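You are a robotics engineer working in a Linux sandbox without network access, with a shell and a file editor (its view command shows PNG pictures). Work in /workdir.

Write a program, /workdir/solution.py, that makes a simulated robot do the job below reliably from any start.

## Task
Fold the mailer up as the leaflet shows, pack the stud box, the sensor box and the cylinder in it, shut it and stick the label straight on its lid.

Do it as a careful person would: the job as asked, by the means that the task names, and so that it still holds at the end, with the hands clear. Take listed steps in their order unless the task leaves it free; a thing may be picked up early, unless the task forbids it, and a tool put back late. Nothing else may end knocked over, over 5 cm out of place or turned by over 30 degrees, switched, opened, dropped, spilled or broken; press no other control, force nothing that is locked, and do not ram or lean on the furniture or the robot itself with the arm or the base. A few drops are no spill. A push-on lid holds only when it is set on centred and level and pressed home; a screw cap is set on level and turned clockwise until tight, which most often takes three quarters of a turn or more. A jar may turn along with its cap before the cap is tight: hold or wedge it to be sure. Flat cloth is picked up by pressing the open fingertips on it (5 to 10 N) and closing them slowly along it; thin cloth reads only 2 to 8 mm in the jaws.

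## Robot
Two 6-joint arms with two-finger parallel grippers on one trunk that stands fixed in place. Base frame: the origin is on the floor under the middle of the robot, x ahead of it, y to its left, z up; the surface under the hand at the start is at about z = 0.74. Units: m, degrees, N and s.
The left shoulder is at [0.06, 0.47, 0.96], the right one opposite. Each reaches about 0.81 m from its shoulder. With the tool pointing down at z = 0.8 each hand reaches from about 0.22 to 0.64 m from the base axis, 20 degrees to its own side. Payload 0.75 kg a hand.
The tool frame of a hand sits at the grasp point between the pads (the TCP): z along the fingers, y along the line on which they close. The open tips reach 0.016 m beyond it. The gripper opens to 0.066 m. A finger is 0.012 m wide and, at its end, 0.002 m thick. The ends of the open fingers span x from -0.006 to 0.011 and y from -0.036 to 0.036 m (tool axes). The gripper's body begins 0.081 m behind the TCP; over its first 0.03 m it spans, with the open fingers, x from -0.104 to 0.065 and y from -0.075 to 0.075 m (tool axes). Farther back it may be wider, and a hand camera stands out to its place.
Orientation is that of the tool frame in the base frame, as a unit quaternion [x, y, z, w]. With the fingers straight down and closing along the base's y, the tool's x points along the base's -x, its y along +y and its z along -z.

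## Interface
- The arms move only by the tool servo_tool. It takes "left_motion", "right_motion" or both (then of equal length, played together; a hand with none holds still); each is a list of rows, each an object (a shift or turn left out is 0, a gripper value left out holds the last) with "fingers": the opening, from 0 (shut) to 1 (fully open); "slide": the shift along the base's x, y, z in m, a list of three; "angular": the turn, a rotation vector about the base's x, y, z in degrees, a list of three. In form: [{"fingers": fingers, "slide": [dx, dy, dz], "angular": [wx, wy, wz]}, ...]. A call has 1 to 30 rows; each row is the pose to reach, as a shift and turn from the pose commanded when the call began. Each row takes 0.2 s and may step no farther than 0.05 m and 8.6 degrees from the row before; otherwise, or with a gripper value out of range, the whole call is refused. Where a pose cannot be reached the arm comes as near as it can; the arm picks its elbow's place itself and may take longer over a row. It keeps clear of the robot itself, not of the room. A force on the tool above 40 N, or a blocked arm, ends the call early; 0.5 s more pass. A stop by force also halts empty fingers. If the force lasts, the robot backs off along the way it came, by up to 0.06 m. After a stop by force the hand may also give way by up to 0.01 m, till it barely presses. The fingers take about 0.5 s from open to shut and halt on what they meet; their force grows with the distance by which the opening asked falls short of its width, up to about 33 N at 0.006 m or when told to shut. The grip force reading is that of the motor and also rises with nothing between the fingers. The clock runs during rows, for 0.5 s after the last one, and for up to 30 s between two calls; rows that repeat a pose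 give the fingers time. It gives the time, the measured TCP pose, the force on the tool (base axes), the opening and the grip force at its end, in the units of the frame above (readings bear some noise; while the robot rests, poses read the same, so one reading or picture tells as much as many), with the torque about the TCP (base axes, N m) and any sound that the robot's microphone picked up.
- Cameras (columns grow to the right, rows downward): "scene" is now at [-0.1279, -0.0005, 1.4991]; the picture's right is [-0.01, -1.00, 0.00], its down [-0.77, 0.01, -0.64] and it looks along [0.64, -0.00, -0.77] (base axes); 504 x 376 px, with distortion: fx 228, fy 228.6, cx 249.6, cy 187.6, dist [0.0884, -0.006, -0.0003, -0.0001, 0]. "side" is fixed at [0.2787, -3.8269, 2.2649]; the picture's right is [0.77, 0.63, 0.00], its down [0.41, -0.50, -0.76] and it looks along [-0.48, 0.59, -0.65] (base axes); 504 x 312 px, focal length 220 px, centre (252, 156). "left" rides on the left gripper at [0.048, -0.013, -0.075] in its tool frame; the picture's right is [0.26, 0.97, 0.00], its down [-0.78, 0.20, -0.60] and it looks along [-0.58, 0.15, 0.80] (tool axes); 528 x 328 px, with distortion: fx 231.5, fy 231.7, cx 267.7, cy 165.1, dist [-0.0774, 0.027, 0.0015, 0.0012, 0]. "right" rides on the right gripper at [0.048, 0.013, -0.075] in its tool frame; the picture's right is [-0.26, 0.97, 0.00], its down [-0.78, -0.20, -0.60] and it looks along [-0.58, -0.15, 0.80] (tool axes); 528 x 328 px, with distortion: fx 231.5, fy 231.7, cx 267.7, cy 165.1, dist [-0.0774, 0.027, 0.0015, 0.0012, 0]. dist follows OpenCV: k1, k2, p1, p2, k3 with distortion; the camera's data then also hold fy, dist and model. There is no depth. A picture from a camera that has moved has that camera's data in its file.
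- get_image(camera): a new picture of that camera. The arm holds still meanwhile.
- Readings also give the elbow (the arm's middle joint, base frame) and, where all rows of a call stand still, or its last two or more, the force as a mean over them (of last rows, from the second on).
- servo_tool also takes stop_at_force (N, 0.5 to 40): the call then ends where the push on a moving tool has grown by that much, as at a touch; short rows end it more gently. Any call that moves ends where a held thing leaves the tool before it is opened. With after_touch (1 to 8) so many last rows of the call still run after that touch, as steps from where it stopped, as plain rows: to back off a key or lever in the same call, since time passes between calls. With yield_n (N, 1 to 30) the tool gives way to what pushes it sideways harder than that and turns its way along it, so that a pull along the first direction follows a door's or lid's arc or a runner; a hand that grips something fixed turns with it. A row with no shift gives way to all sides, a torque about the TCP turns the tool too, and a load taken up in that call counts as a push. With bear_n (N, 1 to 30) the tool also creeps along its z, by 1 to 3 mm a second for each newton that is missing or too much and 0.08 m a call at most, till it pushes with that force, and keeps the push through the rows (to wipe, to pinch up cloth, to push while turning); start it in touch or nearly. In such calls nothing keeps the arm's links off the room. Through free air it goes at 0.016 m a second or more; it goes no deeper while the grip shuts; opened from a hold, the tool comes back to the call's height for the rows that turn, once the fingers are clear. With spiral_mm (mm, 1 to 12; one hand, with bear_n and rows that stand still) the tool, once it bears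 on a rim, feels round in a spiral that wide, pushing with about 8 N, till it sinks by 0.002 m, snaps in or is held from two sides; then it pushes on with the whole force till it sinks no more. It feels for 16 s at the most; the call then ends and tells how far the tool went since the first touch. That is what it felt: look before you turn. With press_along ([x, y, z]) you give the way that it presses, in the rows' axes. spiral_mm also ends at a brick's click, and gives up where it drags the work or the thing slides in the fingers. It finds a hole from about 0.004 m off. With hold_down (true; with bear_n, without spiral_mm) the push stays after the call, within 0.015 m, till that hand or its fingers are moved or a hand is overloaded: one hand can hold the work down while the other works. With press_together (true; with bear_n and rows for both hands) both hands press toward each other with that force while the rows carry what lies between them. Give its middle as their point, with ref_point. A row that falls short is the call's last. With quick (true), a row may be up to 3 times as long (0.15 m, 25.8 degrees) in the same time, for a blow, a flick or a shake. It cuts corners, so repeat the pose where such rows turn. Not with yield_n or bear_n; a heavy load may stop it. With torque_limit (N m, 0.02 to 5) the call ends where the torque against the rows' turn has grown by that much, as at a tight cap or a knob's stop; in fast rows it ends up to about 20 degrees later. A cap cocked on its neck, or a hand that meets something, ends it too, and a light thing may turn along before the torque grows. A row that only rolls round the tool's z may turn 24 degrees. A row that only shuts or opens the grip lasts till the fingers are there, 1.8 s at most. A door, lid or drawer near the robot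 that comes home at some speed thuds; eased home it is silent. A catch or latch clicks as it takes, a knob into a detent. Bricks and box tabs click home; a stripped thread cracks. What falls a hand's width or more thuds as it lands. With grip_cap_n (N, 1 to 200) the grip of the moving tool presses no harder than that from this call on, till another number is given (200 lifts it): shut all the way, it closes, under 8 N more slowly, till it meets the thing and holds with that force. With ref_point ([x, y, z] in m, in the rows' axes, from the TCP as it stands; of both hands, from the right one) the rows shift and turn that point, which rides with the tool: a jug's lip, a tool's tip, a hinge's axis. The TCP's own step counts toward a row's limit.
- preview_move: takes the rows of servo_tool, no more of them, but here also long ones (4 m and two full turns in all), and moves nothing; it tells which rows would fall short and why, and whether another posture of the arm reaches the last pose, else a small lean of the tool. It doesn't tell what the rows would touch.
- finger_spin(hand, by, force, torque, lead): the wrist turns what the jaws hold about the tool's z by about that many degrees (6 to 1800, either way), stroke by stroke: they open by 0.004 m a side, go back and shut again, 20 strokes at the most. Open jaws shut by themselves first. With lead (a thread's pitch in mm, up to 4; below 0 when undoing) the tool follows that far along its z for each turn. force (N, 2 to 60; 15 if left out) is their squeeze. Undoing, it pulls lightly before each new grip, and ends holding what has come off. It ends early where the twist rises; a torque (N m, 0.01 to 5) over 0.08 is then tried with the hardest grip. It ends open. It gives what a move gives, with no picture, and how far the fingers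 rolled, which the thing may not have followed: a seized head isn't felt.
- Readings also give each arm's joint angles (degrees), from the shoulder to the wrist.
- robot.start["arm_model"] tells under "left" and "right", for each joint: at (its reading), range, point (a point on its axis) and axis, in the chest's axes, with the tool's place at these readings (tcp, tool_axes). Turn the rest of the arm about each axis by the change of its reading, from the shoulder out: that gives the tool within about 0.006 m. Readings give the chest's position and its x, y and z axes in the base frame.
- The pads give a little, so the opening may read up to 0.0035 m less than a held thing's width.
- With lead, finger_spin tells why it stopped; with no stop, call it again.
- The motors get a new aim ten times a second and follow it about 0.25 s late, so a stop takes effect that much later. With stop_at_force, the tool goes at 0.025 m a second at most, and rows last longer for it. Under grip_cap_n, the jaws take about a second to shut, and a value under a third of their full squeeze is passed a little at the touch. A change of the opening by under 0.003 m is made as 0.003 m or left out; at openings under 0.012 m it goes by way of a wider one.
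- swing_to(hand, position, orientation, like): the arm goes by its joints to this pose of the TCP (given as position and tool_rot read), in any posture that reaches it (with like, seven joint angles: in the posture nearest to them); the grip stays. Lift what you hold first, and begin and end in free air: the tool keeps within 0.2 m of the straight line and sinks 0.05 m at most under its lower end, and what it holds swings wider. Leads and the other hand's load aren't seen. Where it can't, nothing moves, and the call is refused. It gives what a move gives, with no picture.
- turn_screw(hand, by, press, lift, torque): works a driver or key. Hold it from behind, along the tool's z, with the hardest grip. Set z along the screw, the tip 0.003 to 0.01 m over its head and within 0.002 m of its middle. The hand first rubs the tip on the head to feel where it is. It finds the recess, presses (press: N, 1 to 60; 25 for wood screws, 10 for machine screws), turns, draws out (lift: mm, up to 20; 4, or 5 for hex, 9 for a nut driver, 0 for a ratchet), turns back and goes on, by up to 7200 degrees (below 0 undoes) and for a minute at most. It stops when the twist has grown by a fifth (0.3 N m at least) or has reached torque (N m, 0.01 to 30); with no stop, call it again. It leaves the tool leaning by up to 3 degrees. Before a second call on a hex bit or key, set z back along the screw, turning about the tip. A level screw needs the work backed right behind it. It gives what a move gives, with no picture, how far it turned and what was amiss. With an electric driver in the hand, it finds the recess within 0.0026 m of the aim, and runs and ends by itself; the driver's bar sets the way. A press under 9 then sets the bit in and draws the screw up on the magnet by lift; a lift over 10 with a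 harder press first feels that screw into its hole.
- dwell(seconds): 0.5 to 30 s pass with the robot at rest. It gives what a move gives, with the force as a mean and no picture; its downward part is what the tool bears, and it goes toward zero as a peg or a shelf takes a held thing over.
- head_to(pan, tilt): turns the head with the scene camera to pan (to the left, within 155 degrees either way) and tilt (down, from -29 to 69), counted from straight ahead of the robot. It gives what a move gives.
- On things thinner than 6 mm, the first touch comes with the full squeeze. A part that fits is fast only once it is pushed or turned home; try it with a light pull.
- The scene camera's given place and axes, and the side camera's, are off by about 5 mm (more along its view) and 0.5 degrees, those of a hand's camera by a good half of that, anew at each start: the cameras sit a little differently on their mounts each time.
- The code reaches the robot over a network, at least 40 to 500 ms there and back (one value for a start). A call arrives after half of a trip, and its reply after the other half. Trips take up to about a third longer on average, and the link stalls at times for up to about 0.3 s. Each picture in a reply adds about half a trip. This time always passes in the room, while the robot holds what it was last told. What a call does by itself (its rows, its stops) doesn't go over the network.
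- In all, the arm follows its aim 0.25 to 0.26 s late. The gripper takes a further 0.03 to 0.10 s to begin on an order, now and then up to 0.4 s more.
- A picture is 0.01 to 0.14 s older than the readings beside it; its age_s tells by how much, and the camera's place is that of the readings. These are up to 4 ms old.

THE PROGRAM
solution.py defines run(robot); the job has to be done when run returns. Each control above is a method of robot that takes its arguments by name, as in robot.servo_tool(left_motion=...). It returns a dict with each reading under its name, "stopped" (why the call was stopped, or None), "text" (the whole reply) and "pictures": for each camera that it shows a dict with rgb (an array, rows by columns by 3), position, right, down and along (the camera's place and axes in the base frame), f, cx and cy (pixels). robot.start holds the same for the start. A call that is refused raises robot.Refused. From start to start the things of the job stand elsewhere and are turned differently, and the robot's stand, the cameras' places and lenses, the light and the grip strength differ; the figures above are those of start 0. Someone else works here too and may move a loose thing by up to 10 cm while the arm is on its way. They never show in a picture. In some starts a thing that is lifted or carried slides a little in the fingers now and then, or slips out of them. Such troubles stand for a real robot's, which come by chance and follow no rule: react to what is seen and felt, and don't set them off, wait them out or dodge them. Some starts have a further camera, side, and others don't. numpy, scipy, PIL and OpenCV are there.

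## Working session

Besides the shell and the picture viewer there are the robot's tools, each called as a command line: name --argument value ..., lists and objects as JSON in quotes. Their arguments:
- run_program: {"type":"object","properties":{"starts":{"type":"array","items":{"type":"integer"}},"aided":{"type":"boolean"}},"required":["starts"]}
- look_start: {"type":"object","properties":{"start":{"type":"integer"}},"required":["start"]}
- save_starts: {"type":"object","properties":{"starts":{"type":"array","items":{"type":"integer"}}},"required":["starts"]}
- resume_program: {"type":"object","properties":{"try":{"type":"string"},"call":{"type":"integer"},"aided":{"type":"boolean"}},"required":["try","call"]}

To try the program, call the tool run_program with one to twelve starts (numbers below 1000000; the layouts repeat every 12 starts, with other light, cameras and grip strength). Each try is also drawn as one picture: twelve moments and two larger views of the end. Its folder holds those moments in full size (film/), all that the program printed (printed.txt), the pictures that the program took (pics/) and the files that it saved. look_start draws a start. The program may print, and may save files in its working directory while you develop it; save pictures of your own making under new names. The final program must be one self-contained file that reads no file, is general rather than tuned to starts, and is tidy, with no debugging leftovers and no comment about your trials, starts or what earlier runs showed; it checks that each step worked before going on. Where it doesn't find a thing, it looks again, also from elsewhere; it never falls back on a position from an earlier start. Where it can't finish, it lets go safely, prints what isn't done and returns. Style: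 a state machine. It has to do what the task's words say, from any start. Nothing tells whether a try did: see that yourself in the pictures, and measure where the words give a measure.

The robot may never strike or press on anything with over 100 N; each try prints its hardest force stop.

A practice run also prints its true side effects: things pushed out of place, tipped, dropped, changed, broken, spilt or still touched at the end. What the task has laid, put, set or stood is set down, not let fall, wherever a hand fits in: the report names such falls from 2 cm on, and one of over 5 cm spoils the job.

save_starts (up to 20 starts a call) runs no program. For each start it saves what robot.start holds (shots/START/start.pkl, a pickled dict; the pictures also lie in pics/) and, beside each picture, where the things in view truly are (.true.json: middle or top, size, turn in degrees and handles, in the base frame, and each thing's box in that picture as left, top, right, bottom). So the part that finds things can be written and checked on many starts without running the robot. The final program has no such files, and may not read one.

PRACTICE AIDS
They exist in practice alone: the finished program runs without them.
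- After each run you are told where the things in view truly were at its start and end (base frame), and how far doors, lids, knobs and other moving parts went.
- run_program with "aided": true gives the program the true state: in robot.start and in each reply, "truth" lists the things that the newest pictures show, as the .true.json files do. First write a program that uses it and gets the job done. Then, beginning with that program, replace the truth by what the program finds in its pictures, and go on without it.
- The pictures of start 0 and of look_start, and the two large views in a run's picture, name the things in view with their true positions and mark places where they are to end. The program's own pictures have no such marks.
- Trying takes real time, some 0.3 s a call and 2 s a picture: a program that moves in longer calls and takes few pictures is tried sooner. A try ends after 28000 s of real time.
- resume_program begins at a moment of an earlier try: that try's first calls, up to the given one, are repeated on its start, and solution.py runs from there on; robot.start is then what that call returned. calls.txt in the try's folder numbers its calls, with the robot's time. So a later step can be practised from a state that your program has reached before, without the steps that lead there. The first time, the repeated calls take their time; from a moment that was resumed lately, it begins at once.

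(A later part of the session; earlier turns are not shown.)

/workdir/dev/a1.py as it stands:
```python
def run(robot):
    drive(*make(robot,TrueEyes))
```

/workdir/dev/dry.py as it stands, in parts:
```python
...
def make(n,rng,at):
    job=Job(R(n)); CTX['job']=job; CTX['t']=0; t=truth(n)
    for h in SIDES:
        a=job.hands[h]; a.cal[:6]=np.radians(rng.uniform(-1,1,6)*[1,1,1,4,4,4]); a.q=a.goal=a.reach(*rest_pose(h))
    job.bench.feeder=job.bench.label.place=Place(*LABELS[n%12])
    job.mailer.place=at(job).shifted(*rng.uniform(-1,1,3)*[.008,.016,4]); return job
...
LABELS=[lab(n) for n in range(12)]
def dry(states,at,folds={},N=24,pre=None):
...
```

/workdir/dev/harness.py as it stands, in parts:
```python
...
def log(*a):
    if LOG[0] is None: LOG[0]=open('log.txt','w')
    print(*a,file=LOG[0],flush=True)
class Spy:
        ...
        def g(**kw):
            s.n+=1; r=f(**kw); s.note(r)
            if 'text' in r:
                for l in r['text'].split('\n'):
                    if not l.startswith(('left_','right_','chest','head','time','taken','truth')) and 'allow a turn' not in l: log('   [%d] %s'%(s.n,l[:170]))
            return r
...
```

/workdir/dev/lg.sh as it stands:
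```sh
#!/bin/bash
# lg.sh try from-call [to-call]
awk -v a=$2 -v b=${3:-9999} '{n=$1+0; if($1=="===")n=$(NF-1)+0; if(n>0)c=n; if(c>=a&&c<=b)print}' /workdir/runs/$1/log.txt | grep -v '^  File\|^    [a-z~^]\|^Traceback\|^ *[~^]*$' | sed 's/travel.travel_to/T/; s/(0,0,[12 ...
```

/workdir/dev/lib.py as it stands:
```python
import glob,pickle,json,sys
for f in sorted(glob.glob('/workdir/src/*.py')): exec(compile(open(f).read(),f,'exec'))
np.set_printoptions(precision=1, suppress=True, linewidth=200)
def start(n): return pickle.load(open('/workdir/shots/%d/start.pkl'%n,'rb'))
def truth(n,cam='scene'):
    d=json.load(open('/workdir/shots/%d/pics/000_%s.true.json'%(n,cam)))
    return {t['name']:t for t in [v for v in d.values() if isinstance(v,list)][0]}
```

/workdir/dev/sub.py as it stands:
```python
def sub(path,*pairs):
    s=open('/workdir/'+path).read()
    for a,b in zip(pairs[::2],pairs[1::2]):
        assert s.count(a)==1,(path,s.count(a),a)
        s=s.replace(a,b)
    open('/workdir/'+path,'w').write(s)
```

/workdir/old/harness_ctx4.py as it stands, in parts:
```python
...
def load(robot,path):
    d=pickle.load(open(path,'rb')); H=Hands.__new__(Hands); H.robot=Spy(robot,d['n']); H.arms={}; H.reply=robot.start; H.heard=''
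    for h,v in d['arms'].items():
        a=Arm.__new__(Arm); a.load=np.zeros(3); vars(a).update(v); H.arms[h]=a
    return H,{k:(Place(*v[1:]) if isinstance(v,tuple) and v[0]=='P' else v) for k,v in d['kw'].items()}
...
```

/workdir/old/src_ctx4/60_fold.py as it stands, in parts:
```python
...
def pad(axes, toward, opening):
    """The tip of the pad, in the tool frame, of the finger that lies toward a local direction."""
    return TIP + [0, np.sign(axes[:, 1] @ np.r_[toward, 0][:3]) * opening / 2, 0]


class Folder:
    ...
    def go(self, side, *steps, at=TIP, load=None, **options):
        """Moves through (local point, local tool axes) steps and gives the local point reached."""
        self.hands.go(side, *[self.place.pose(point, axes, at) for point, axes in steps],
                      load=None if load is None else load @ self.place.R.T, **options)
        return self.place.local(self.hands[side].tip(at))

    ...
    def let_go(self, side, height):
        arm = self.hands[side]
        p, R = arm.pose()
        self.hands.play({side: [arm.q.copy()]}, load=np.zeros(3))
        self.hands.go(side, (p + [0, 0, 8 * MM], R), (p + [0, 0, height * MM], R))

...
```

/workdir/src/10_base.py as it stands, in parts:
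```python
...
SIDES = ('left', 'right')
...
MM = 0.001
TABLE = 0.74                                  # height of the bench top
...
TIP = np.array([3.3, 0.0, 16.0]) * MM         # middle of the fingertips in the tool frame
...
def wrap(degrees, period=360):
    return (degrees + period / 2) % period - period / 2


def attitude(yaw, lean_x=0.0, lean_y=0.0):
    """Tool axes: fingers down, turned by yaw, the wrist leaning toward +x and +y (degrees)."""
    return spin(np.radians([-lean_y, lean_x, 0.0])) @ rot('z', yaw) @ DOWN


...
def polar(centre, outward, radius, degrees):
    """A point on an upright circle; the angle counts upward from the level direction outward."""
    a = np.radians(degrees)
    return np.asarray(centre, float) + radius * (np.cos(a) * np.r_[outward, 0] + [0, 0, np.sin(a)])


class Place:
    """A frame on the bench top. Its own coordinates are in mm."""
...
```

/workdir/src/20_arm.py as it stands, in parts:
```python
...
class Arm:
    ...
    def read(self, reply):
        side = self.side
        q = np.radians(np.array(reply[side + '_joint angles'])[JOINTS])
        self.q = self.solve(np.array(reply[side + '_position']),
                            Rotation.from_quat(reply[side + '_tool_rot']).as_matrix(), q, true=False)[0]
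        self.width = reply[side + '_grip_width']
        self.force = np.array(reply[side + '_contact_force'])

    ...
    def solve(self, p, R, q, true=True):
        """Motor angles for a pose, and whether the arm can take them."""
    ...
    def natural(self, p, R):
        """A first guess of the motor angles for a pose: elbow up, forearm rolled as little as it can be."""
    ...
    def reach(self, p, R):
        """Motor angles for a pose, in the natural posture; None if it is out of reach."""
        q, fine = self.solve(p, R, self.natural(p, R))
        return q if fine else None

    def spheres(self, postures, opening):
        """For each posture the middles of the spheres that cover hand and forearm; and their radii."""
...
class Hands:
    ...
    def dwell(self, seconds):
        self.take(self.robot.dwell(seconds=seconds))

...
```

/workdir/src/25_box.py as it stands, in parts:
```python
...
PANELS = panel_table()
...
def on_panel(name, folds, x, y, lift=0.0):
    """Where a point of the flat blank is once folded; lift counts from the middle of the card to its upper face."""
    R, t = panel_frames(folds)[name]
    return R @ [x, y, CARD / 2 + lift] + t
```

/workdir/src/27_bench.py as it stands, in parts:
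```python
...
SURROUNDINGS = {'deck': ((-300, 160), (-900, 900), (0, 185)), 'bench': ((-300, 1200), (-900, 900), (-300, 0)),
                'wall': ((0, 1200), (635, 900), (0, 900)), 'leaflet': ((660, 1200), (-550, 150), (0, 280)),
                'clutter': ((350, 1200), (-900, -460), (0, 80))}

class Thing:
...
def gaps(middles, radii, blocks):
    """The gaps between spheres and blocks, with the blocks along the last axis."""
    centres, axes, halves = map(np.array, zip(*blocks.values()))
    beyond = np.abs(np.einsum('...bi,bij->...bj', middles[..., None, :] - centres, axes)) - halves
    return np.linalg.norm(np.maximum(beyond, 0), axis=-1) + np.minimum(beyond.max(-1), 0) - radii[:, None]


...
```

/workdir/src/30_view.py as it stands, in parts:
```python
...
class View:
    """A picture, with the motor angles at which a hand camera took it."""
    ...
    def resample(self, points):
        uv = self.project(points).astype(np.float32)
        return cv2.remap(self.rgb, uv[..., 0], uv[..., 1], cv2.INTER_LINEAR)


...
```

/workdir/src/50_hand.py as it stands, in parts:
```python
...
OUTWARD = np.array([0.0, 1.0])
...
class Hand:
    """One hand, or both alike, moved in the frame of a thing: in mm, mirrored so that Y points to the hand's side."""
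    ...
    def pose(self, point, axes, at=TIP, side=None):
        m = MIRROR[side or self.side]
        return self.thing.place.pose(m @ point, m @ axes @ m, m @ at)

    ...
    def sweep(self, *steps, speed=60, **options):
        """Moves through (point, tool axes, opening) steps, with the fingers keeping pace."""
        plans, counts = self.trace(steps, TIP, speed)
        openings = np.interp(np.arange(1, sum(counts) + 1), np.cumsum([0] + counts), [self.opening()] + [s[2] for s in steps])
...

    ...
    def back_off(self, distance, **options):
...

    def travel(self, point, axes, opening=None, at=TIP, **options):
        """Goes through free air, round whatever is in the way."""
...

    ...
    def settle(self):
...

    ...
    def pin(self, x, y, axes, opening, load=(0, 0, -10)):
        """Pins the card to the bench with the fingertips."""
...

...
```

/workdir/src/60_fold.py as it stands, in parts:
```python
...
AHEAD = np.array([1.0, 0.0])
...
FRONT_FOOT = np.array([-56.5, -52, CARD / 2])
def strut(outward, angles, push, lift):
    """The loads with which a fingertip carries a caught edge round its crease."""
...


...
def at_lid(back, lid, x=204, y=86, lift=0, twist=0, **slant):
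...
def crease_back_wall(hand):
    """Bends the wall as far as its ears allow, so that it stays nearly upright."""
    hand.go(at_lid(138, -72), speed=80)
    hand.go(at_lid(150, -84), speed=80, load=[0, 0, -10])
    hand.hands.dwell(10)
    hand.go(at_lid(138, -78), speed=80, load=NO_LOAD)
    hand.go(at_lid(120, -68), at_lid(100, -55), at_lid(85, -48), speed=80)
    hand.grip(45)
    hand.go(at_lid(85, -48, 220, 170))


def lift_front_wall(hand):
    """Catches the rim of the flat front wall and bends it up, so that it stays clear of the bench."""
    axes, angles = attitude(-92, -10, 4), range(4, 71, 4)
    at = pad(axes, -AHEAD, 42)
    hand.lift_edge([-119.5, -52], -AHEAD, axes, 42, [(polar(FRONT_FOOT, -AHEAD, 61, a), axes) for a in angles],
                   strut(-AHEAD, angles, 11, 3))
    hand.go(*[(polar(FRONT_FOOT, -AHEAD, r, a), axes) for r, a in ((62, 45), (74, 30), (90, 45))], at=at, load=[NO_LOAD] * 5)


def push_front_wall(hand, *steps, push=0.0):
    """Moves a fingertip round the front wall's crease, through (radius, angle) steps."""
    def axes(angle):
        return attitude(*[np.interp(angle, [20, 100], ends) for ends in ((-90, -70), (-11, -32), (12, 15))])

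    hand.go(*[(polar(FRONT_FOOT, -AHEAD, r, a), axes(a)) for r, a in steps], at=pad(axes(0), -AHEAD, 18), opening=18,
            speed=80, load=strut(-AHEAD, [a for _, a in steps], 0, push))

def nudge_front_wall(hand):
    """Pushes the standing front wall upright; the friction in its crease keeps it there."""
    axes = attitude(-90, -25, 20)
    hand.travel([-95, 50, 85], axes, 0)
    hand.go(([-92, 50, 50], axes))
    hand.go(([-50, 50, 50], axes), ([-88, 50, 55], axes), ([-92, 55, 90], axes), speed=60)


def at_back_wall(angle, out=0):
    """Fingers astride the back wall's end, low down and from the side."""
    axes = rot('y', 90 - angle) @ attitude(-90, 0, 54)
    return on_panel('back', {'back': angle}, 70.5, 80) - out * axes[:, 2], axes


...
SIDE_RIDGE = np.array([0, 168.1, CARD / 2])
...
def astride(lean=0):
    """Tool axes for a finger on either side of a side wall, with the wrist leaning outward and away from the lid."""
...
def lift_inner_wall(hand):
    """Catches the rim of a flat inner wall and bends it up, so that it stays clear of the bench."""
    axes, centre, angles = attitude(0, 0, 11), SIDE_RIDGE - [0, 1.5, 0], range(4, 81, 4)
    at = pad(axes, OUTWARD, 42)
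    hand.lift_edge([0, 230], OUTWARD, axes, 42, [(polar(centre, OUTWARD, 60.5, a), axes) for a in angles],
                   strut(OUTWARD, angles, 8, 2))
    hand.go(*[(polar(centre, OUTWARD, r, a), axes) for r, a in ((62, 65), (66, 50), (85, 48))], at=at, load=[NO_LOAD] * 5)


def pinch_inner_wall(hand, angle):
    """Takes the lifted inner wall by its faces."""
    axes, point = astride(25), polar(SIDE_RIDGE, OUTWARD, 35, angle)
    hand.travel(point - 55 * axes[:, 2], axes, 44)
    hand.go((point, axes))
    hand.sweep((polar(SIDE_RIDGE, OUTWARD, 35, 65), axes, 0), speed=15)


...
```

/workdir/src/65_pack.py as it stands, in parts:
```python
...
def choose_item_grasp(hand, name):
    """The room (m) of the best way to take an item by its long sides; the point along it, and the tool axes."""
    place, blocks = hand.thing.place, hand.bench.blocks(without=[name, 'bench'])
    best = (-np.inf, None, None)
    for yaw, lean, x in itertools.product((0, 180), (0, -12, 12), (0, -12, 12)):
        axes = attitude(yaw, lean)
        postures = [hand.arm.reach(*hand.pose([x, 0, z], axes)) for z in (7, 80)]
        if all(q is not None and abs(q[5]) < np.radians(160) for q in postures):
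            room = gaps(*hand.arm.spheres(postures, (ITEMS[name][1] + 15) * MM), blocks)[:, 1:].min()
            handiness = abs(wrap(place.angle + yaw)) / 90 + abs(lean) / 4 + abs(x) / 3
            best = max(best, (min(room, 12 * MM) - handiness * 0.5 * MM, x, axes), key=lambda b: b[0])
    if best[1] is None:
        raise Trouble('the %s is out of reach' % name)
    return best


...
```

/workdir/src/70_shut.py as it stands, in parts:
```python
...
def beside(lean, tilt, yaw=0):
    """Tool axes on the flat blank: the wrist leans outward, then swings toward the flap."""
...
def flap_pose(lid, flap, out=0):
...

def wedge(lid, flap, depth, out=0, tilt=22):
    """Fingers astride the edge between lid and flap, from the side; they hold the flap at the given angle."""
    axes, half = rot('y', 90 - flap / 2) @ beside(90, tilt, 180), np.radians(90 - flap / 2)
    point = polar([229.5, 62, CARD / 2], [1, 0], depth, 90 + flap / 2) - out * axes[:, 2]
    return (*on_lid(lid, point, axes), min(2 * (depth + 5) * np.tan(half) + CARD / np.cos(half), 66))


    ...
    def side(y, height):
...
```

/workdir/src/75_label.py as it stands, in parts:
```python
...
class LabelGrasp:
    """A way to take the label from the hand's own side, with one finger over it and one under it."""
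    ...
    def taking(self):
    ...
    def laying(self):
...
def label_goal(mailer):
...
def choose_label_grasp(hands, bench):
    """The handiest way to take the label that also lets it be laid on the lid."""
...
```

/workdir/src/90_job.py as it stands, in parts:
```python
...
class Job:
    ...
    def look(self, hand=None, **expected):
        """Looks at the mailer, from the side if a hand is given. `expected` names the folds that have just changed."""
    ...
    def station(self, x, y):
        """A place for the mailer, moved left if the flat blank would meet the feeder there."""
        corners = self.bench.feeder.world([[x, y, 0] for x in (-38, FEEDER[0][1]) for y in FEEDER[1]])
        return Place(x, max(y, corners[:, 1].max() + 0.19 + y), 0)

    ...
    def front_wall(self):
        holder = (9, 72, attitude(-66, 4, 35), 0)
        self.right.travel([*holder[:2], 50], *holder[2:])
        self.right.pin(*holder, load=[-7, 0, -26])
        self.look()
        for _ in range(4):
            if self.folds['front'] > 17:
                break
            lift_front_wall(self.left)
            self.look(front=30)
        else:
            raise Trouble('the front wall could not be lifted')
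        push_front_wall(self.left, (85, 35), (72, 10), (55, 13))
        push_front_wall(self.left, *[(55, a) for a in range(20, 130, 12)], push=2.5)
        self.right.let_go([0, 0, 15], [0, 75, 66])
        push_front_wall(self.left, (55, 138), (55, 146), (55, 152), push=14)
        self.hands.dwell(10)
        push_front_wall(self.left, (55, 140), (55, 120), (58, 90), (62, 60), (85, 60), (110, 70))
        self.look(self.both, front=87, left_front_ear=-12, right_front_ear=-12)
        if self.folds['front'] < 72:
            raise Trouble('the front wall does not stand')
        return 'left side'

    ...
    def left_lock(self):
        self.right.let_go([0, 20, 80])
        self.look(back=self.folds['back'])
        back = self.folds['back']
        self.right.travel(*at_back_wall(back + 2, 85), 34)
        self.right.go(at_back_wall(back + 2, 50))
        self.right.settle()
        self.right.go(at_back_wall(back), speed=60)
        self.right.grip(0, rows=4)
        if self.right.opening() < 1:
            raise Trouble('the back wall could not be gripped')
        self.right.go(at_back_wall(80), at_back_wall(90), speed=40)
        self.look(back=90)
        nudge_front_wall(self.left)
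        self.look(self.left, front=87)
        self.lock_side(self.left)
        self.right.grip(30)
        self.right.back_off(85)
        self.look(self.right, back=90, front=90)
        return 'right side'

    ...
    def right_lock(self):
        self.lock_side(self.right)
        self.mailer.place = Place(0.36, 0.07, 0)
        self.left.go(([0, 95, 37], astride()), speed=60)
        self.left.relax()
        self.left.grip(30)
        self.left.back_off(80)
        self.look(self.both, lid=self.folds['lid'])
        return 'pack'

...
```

```bash
cd /workdir; cat > /tmp/q1.py <<'EOF'
__name__='x'; exec(open('/workdir/dev/dry.py').read())
job=make(2,np.random.default_rng(0),lambda j:Place(.315,.06,0)); 
for h in SIDES: job.hands[h].cal[:]=0
print(np.degrees(job.hands['left'].limits).T); print([tuple(np.round(l,3).tolist()) for l in LABELS])
def Q(hand,tag,*steps):
    q=None
    for s in steps:
        P=hand.pose(*s[:2]); q,f=hand.arm.solve(*P,hand.arm.natural(*P) if q is None else q); print(tag,np.round(P[0]*1000),np.degrees(q),f)
job.mailer.place=Place(.315,.06,0)
Q(job.left,'back',at_lid(120,-68),at_lid(100,-55),at_lid(85,-48),at_lid(85,-48,220,170),at_lid(88,-44),at_lid(88,-44,210,170))
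for hand,pl in((job.left,Place(.405,.06,0)),(job.right,Place(.355,.11,0))):
  job.mailer.place=pl
  for end,s in(('back',1),('front',-1)):
    name='left %s ear'%end
    def touch(angle):
        folds = {end: 80, name: angle}
        return (on_panel(name, folds, s * 90, 135, -5), attitude(-90, np.interp(angle, [0, 60, 150], [-12 * (s < 0), 0, -8 * s]), 35))
    Q(hand,hand.side+end,*[touch(a) for a in(-40,20,60,105,152)])
job.mailer.place=Place(.36,.07,0)
Q(job.left,'swing',wedge(-50,72,12,100),wedge(-50,72,12),wedge(-20,95,17),wedge(20,116,17),wedge(71,112,17))
Q(job.left,'flap',flap_pose(-48,0,100),flap_pose(-48,0),flap_pose(-48,75),flap_pose(-48,138),flap_pose(-48,75,100))
EOF
python3 /tmp/q1.py
```

```text
[[-175. -104.    2. -175. -105. -175.]
 [ 175.   70.  178.  175.  126.  175.]]
[(0.444, -0.253, -35.0), (0.409, -0.29, -15.0), (0.449, -0.286, -9.0), (0.482, -0.27, -18.0), (0.262, -0.262, -13.0), (0.393, -0.263, 2.0), (0.529, -0.299, 37.0), (0.329, -0.281, 8.0), (0.491, -0.303, 16.0), (0.311, -0.325, 2.0), (0.412, -0.266, -36.0), (0.282, -0.276, 8.0)]
back [402. 150. 875.] [ 27.5  40.8  75.5  39.2  87.6 -64. ] True
back [432. 150. 875.] [ 25.3  50.9  59.4  41.5  99.2 -58.4] True
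back [457. 150. 865.] [ 23.5  65.   37.1  46.8 112.1 -49.1] True
back [470. 234. 874.] [ 15.3  58.5  48.2  41.  114.3 -58.9] True
back [446. 150. 874.] [ 24.6  54.9  51.9  42.2 102.9 -56.1] True
back [450. 234. 878.] [ 16.3  48.4  63.9  37.2 103.8 -65.9] True
leftback [496. 189. 784.] [  20.9   41.3   90.7   48.2   45.9 -102.9] True
leftback [458. 201. 791.] [  21.2   35.   101.9   52.1   42.6 -108.2] True
leftback [436. 186. 795.] [  24.3   32.5  105.9   54.3   40.  -108.1] True
leftback [427. 156. 796.] [  29.5   31.7  107.4   58.4   33.2 -108.6] True
leftback [442. 128. 793.] [  32.6   34.3  103.2   58.9   28.7 -107.1] True
leftfront [310. 189. 784.] [  38.4   19.9  138.5  118.    21.5 -165.9] True
leftfront [349. 201. 791.] [  30.5   21.5  130.9   86.7   25.2 -139.9] True
leftfront [374. 186. 795.] [  28.4   26.   119.3   63.7   34.2 -115.8] True
leftfront [383. 156. 796.] [  30.7   29.8  111.2   57.3   38.6 -105.3] True
leftfront [368. 128. 793.] [ 34.3  32.  108.   56.3  41.  -99.9] True
rightback [446. -19. 784.] [ 41.   48.4  76.1  42.6  39.7 -78.6] True
rightback [408. -31. 791.] [ 43.   41.8  88.   47.2  34.8 -83. ] True
rightback [386. -16. 795.] [ 46.2  40.4  89.8  47.2  32.7 -80.5] True
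rightback [377.  14. 796.] [ 50.6  41.5  87.4  42.5  27.6 -73.6] True
rightback [392.  42. 793.] [ 52.4  45.7  79.9  34.4  25.7 -65.1] True
rightfront [260. -19. 784.] [  64.4   30.2  115.3  115.2    4.4 -139.5] True
rightfront [299. -31. 791.] [  56.7   30.5  111.8   71.3   12.4 -100.6] True
rightfront [324. -16. 795.] [ 52.1  34.9 101.1  54.3  25.7 -84.1] True
rightfront [333.  14. 796.] [ 52.2  39.9  90.7  48.1  32.7 -75.3] True
rightfront [318.  42. 793.] [ 54.5  43.6  84.3  46.9  36.9 -70.2] True
swing [528. 241. 868.] [  4.7  66.6  59.5  84.4 106.6 157.3] True
swing [492. 148. 877.] [ 15.2  61.6  68.7  90.   98.1 153.5] True
swing [442. 148. 901.] [ 17.   43.   90.2  80.8  85.2 111.6] True
swing [376. 148. 894.] [ 22.4  24.8 119.   90.5  62.5  52.8] True
swing [321. 148. 829.] [ 32.4  31.5 139.5 133.5  66.1 -32.1] True
flap [543. 239. 919.] [  4.   49.   75.   80.6  89.7 104.7] True
flap [528. 141. 905.] [ 15.   50.8  74.5  86.8  80.5 104.5] True
flap [481. 141. 912.] [ 17.5  39.  100.4 102.   73.   13. ] True
flap [461. 141. 878.] [ 17.9  45.4 101.7 105.5  80.  -58.1] True
flap [476. 241. 921.] [  4.3  34.9 106.7  92.1  81.7  11.9] True
```

```bash
cd /workdir; python3 - <<'EOF'
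exec(open('/workdir/dev/sub.py').read())
sub('src/60_fold.py',"at_lid(120, -68), at_lid(100, -55), at_lid(85, -48), speed=80)","at_lid(120, -68), at_lid(102, -54), at_lid(88, -44), speed=80)",
"hand.go(at_lid(85, -48, 220, 170))","hand.go(at_lid(88, -44, 210, 170))",
"attitude(-90, np.interp(angle, [0, 60, 150], [-12 * (s < 0), 0, -8 * s]), 35))","attitude(-90, np.interp(angle, [60, 150], [0, -8 * s]), np.interp(angle, [0, 60], [30 + 5 * s, 35])))",
"""    def axes(angle):
        return attitude(*[np.interp(angle, [20, 100], ends) for ends in ((-90, -70), (-11, -32), (12, 15))])

    hand.go(*[(polar(FRONT_FOOT, -AHEAD, r, a), axes(a)) for r, a in steps], at=pad(axes(0), -AHEAD, 18), opening=18,
            speed=80, load=strut(-AHEAD, [a for _, a in steps], 0, push))""",
"""    def touch(radius, angle):
        axes = attitude(*[np.interp(angle, [20, 100], ends) for ends in ((-90, -70), (-11, -32), (12, 15))])
        opening = np.interp(angle, [40, 110], [62, 18])
        return polar(FRONT_FOOT - [0, 20, 0], -AHEAD, radius, angle) + axes @ (TIP - pad(axes, -AHEAD, opening)) / MM, axes, opening

    hand.sweep(*[touch(*step) for step in steps], speed=80, load=strut(-AHEAD, [a for _, a in steps], 0, push))""",
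"range(4, 71, 4)","range(4, 85, 4)",
"((62, 45), (74, 30), (90, 45))","((61, 70), (62, 52), (74, 38), (90, 50))",
"range(4, 81, 4)","range(4, 89, 4)",
"((62, 65), (66, 50), (85, 48))","((61, 78), (62, 65), (66, 50), (85, 48))",
"""    axes, point = astride(25), polar(SIDE_RIDGE, OUTWARD, 35, angle)
    hand.travel(point - 55 * axes[:, 2], axes, 44)
    hand.go((point, axes))
""","""    axes, point = astride(25), polar(SIDE_RIDGE, OUTWARD, 35, angle + 6)
    opening = 2 * (polar(SIDE_RIDGE, OUTWARD, 62, angle) - point) @ axes[:, 1] + 18
    hand.travel(point - 55 * axes[:, 2], axes, opening)
    hand.settle()
    hand.go((point, axes))
""",
"    return on_panel('back', {'back': angle}, 70.5, 80) - out * axes[:, 2], axes","    return on_panel('back', {'back': angle}, 70.5, 80) - out * axes[:, 2] + [0, 0, max(out - 35, 0)], axes")
sub('src/70_shut.py',"def wedge(lid, flap, depth, out=0, tilt=22):","def wedge(lid, flap, depth, out=0):",
"beside(90, tilt, 180), np.radians","beside(90, np.interp(lid, [-45, 20], [6, 22]), 180), np.radians")
sub('src/90_job.py',"""        push_front_wall(self.left, (85, 35), (72, 10), (55, 13))
        push_front_wall(self.left, *[(55, a) for a in range(20, 130, 12)], push=2.5)
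        self.right.let_go([0, 0, 15], [0, 75, 66])
        push_front_wall(self.left, (55, 138), (55, 146), (55, 152), push=14)
        self.hands.dwell(10)
        push_front_wall(self.left, (55, 140), (55, 120), (58, 90), (62, 60), (85, 60), (110, 70))
""","""        self.right.let_go([0, 0, 12])
        self.right.pin(24, 112, attitude(-90, 0, 35), 18, load=[-2, 0, -18])
        push_front_wall(self.left, (90, 35), (76, 12), (60, 20))
        push_front_wall(self.left, *[(55, a) for a in range(30, 135, 12)], push=2.5)
        push_front_wall(self.left, (55, 138), (55, 146), (55, 152), push=14)
        self.hands.dwell(10)
        push_front_wall(self.left, (55, 140), (55, 120), (58, 90), (62, 60), (85, 60), (110, 70))
        self.right.let_go([0, 40, 60])
""","corners[:, 1].max() + 0.19 + y","corners[:, 1].max() + 0.195 + y",
"""self.right.travel(*at_back_wall(back + 2, 85), 34)
        self.right.go(at_back_wall(back + 2, 50))
        self.right.settle()
        self.right.go(at_back_wall(back), speed=60)""","""self.right.travel(*at_back_wall(back + 2, 70), 34)
        self.right.settle()
        self.right.go(at_back_wall(back + 2, 35), at_back_wall(back), speed=60)""",
"""        self.right.back_off(85)
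        self.look(self.right, back=90""","""        self.right.go(at_back_wall(90, 35), at_back_wall(90, 70))
        self.look(self.right, back=90""",
"self.mailer.place = Place(0.36, 0.07, 0)","self.mailer.place = Place(0.355, 0.08, 0)")
sub('src/65_pack.py',"""    for yaw, lean, x in itertools.product((0, 180), (0, -12, 12), (0, -12, 12)):
        axes = attitude(yaw, lean)
        postures = [hand.arm.reach(*hand.pose([x, 0, z], axes)) for z in (7, 80)]""",
"""    for yaw, lean, roll, x in itertools.product((0, 180), (0, -12, 12), (0, -11, 11), (0, -12, 12)):
        axes = attitude(yaw, lean, roll)
        postures = [hand.arm.reach(*hand.pose([x, 0, z], axes)) for z in (7, 80)]""",
"handiness = abs(wrap(place.angle + yaw)) / 90 + abs(lean) / 4 + abs(x) / 3","handiness = abs(wrap(place.angle + yaw)) / 90 + abs(lean) / 4 + abs(roll) + abs(x) / 3")
sub('dev/dry.py',"Place(.36,.07,0)","Place(.355,.08,0)")
EOF
time python3 dev/dry.py b f s c
cat > /tmp/q2.py <<'EOF'
__name__='x'; exec(open('/workdir/dev/dry.py').read())
for i in range(36):
    job=make(i%12,np.random.default_rng(i),lambda j:Place(.355,.08,0))
    try: g=choose_label_grasp(job.hands,job.bench); print(i%12,g.side[0],g.heading,g.pitch,g.flip,end=' | ')
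    except Trouble: print(i%12,'NONE',end=' | ')
EOF
python3 /tmp/q2.py
```

```text
['back_wall'] t=66
['front_wall'] t=54
   lift_front_wall.lift_edge both gap n=120 min 1
   front_wall.lift_front_wall both gap n=24 min 5
   front_wall.push_front_wall both gap n=24 min 10
['left_side', 'left_lock', 'right_side', 'right_lock'] t=283
   left_lock.nudge_front_wall left wrist0 n=11 min 6
   dry.left_lock right joint1 n=9 min 4
   left_lock.grip right joint1 n=6 min 4
   lift_inner_wall.lift_edge right feeder n=6 min 4
   crease_side.pinch_inner_wall right feeder n=2 min 4
['flap', 'wings', 'shut', 'label'] t=199
  FAIL 4 ('label:344 choose_label_grasp:45', 'there is no way to take the ')
   wings.bend_wings left wrist0 n=6 min 7
   wings.squeeze_wings right feeder n=8 min -2
   dry.label right deck n=13 min -3
   dry.label right clutter n=17 min -12
   label.grip right feeder n=9 min -4
   label.grip right clutter n=2 min 4
   wings.squeeze_wings right joint1 n=11 min 4
   dry.label right feeder n=8 min -4
   label.grip right deck n=2 min 0
   dry.shut left deck n=2 min 1
   wings.bend_wings right wrist0 n=2 min 9
0 r 75 22 1 | 1 r 80 22 1 | 2 r 75 30 1 | 3 r 75 22 -1 | 4 r 100 22 1 | 5 r 75 22 -1 | 6 NONE | 7 r 75 22 1 | 8 NONE | 9 r 75 22 1 | 10 r 85 22 1 | 11 r 75 22 1 | 0 r 75 22 1 | 1 r 75 22 1 | 2 r 75 30 1 | 3 r 75 30 1 | 4 r 100 22 1 | 5 r 75 22 -1 | 6 NONE | 7 r 75 22 1 | 8 NONE | 9 r 75 22 1 | 10 r 85 22 1 | 11 r 75 22 1 | 0 r 75 22 1 | 1 r 80 22 1 | 2 r 80 30 1 | 3 r 75 22 -1 | 4 r 100 22 1 | 5 r 75 22 -1 | 6 NONE | 7 r 75 22 1 | 8 NONE | 9 r 80 22 1 | 10 r 85 22 1 | 11 r 75 22 1 | 
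real	1m9.721s
user	1m9.676s
sys	0m0.128s
```

```bash
cd /workdir; cat > /tmp/q2.py <<'EOF'
__name__='x'; exec(open('/workdir/dev/dry.py').read())
def ok(hand,poses,blocks):
    Q=[hand.arm.reach(*p) for p in poses]
    if any(q is None for q in Q): return 'R'
    if not all(q[4]>np.radians(12) for q in Q): return 'w'
    if not all(abs(q[3])<np.radians(160) and abs(q[5])<np.radians(160) for q in Q): return 'j'
    g=gaps(*hand.arm.spheres(Q,.024),blocks).min((0,1))
    return '.' if g.min()>0 else list(blocks)[g.argmin()][0] if g.min()<-.003 else ','
HS=range(10,121,10)
for n in range(12):
    job=make(n,np.random.default_rng(0),lambda j:Place(.355,.08,0)); b=job.bench
    for h in SIDES: job.hands[h].cal[:]=0
    blocks=b.blocks(without=['label',*PANELS]); s=''
    for side in ('right',):
      for flip in(1,-1):
        for pitch in(22,30,38):
            hand=Hand(job.hands,b,b.label,side); s+=' '+''.join(ok(hand,[hand.pose(*t) for t in LabelGrasp(side,h,pitch,flip).taking()],blocks) for h in HS)
    print('%2d'%n,s)
del blocks['feeder']
for x,y in((.355,.08),(.40,.05),(.43,.0),(.40,-.02)):
    s=''
    for flip in(1,-1):
        for pitch in(22,30,38):
            hand=Hand(job.hands,b,Thing(label_goal(Place(x,y,0))),'right'); s+=' '+''.join(ok(hand,[hand.pose(*t) for t in LabelGrasp('right',h,pitch,flip).laying()],blocks) for h in HS)
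    print('  ',s,x,y)
EOF
python3 /tmp/q2.py
```

```text
 0  dddddjj..,ff dddddjj..,ff .....jj..,ff dddddjR...,f dddddjj...,f .....jj...,f
 1  dddRdd..cccc dddRd....,ff ...R.....,ff dddRjd..cccc dddRj.....,f ...Rj.....,f
 2  ddRj..cccccc ddRj.....,ff ..Rj.....,ff ddRj..cccccc ddRj......,f ..Rj......,f
 3  dddRj.,ccccc ...Rj....,ff ...R.....,ff dddRj..ccccc ...Rj.....,f ...Rj.....,f
 4  ddddRRRdd,ff dddRRRRdd,ff ddddRRRdd,ff ddddRRRddddd ddddRRRRdddd ddddRRRddddd
 5  djRd..cccccf djR,.....,ff .jj......,ff djRdd..ccccc djRd......,f ,jR.......,f
 6  cccccclRRRRR ccccccllRRRR ,cccccllRRRR cccccccRRRRR .cccccccRRRR .,cccccclRRR
 7  RRRdd...cccc RRRdd....,ff dRj,.....,ff dRRdddd.cccc dRRdddd...,f dRRdddd...,f
 8  jccccccccccR ..ccccccccll ..,cccccccll j,cccccccccR j..ccccccccl ...,cccccccl
 9  RRRRdd...ccc RRRRdd...,cc RRRRd....,cc RRRRdddd..cc RRRRdddd..cc RRRRdddd..,c
10  dddddjRd.,cc dddddjR..,ff ..,,.jR..,ff dddddjRd..,c dddddjRd..,f ...,.jR...,f
11  dRRRdd...,cc RRRRdd...,ff dRRRdd...,ff dRRRddddd.cc dRRRRdddd.,f dRRRddddd.,f
    dddddRj..... dddddRj..... dddddRj..... dddddRj..... dddddRj..... dddddRj..... 0.355 0.08
    ddddjR...... ddddjR...... ddddjR...... ddddjR...... ddddjR...... ddddjR...... 0.4 0.05
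    dd.jRj...... dd.jRj...... dd.jRj...... dd.jRj...... dd.jRj...... dd.jRj...... 0.43 0.0
    ddddRj...... ddddRj...... ddddRj...... ddddRj...... ddddRj...... ddddRj...... 0.4 -0.02
```

```bash
cd /workdir; cat > /tmp/q3.py <<'EOF'
exec(open('/workdir/dev/lib.py').read())
ims=[]
for run in ('071_start0','073_start4','073_start8','073_start9','071_start11','072_start8'):
    fs=sorted(glob.glob('/workdir/runs/%s/see_*.pkl'%run)); d=pickle.load(open(fs[-2],'rb'))
    v=View([p for c,p,_ in d['views'] if c=='scene'][0])
    x,y=np.meshgrid(np.arange(.92,.12,-.003),np.arange(.2,-.9,-.003),indexing='ij')
    im=np.clip(v.resample(np.stack([x,y,x*0+TABLE],-1))*1.5,0,255).astype(np.uint8)[...,::-1].copy()
    px=lambda p:(int((.2-p[1])/.003),int((.92-p[0])/.003))
    for a in (.2,.4,.6,.8): cv2.line(im,px((a,.2)),px((a,-.9)),(90,190,90))
    for a in (-.8,-.6,-.4,-.2,0): cv2.line(im,px((.12,a)),px((.92,a)),(90,190,90))
    ims.append(im)
cv2.imwrite('/workdir/pics/t.png',np.vstack([np.hstack(ims[i:i+3]) for i in (0,3)]))
EOF
python3 /tmp/q3.py
```

```text
(no output)
```

View /workdir/pics/t.png

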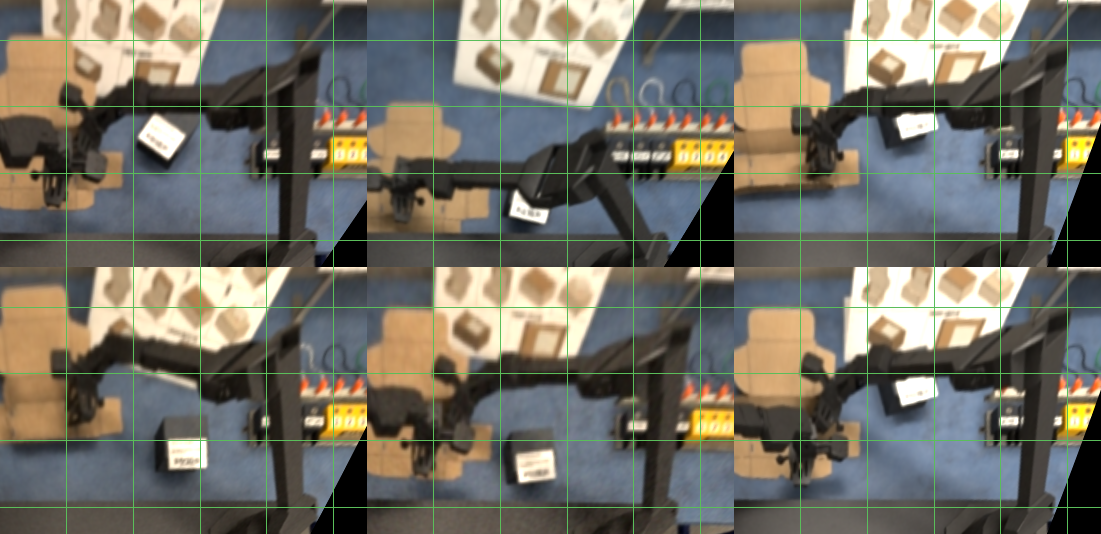

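```bash
cd /workdir; python3 - <<'EOF'
exec(open('/workdir/dev/sub.py').read())
sub('src/27_bench.py',"'leaflet': ((660, 1200), (-550, 150), (0, 280))","'leaflet': ((675, 1200), (-500, 150), (0, 280))","'clutter': ((350, 1200), (-900, -460), (0, 80))","'clutter': ((370, 1200), (-900, -505), (0, 60))")
sub('src/60_fold.py',"axes = attitude(-90, -25, 20)","axes = attitude(-90, -20, 5)")
EOF
python3 /tmp/q2.py | sed -n '7p;9p'
./build.sh dev/a1.py
```

```text
 6  .,cccclRRRRR ......llRRRR ......llRRRR ..cccccRRRRR ........RRRR ........lRRR
 8  j..,cccccclR .........,fl .........,ff j...,ccccc,R j.........,l ..........,f
```

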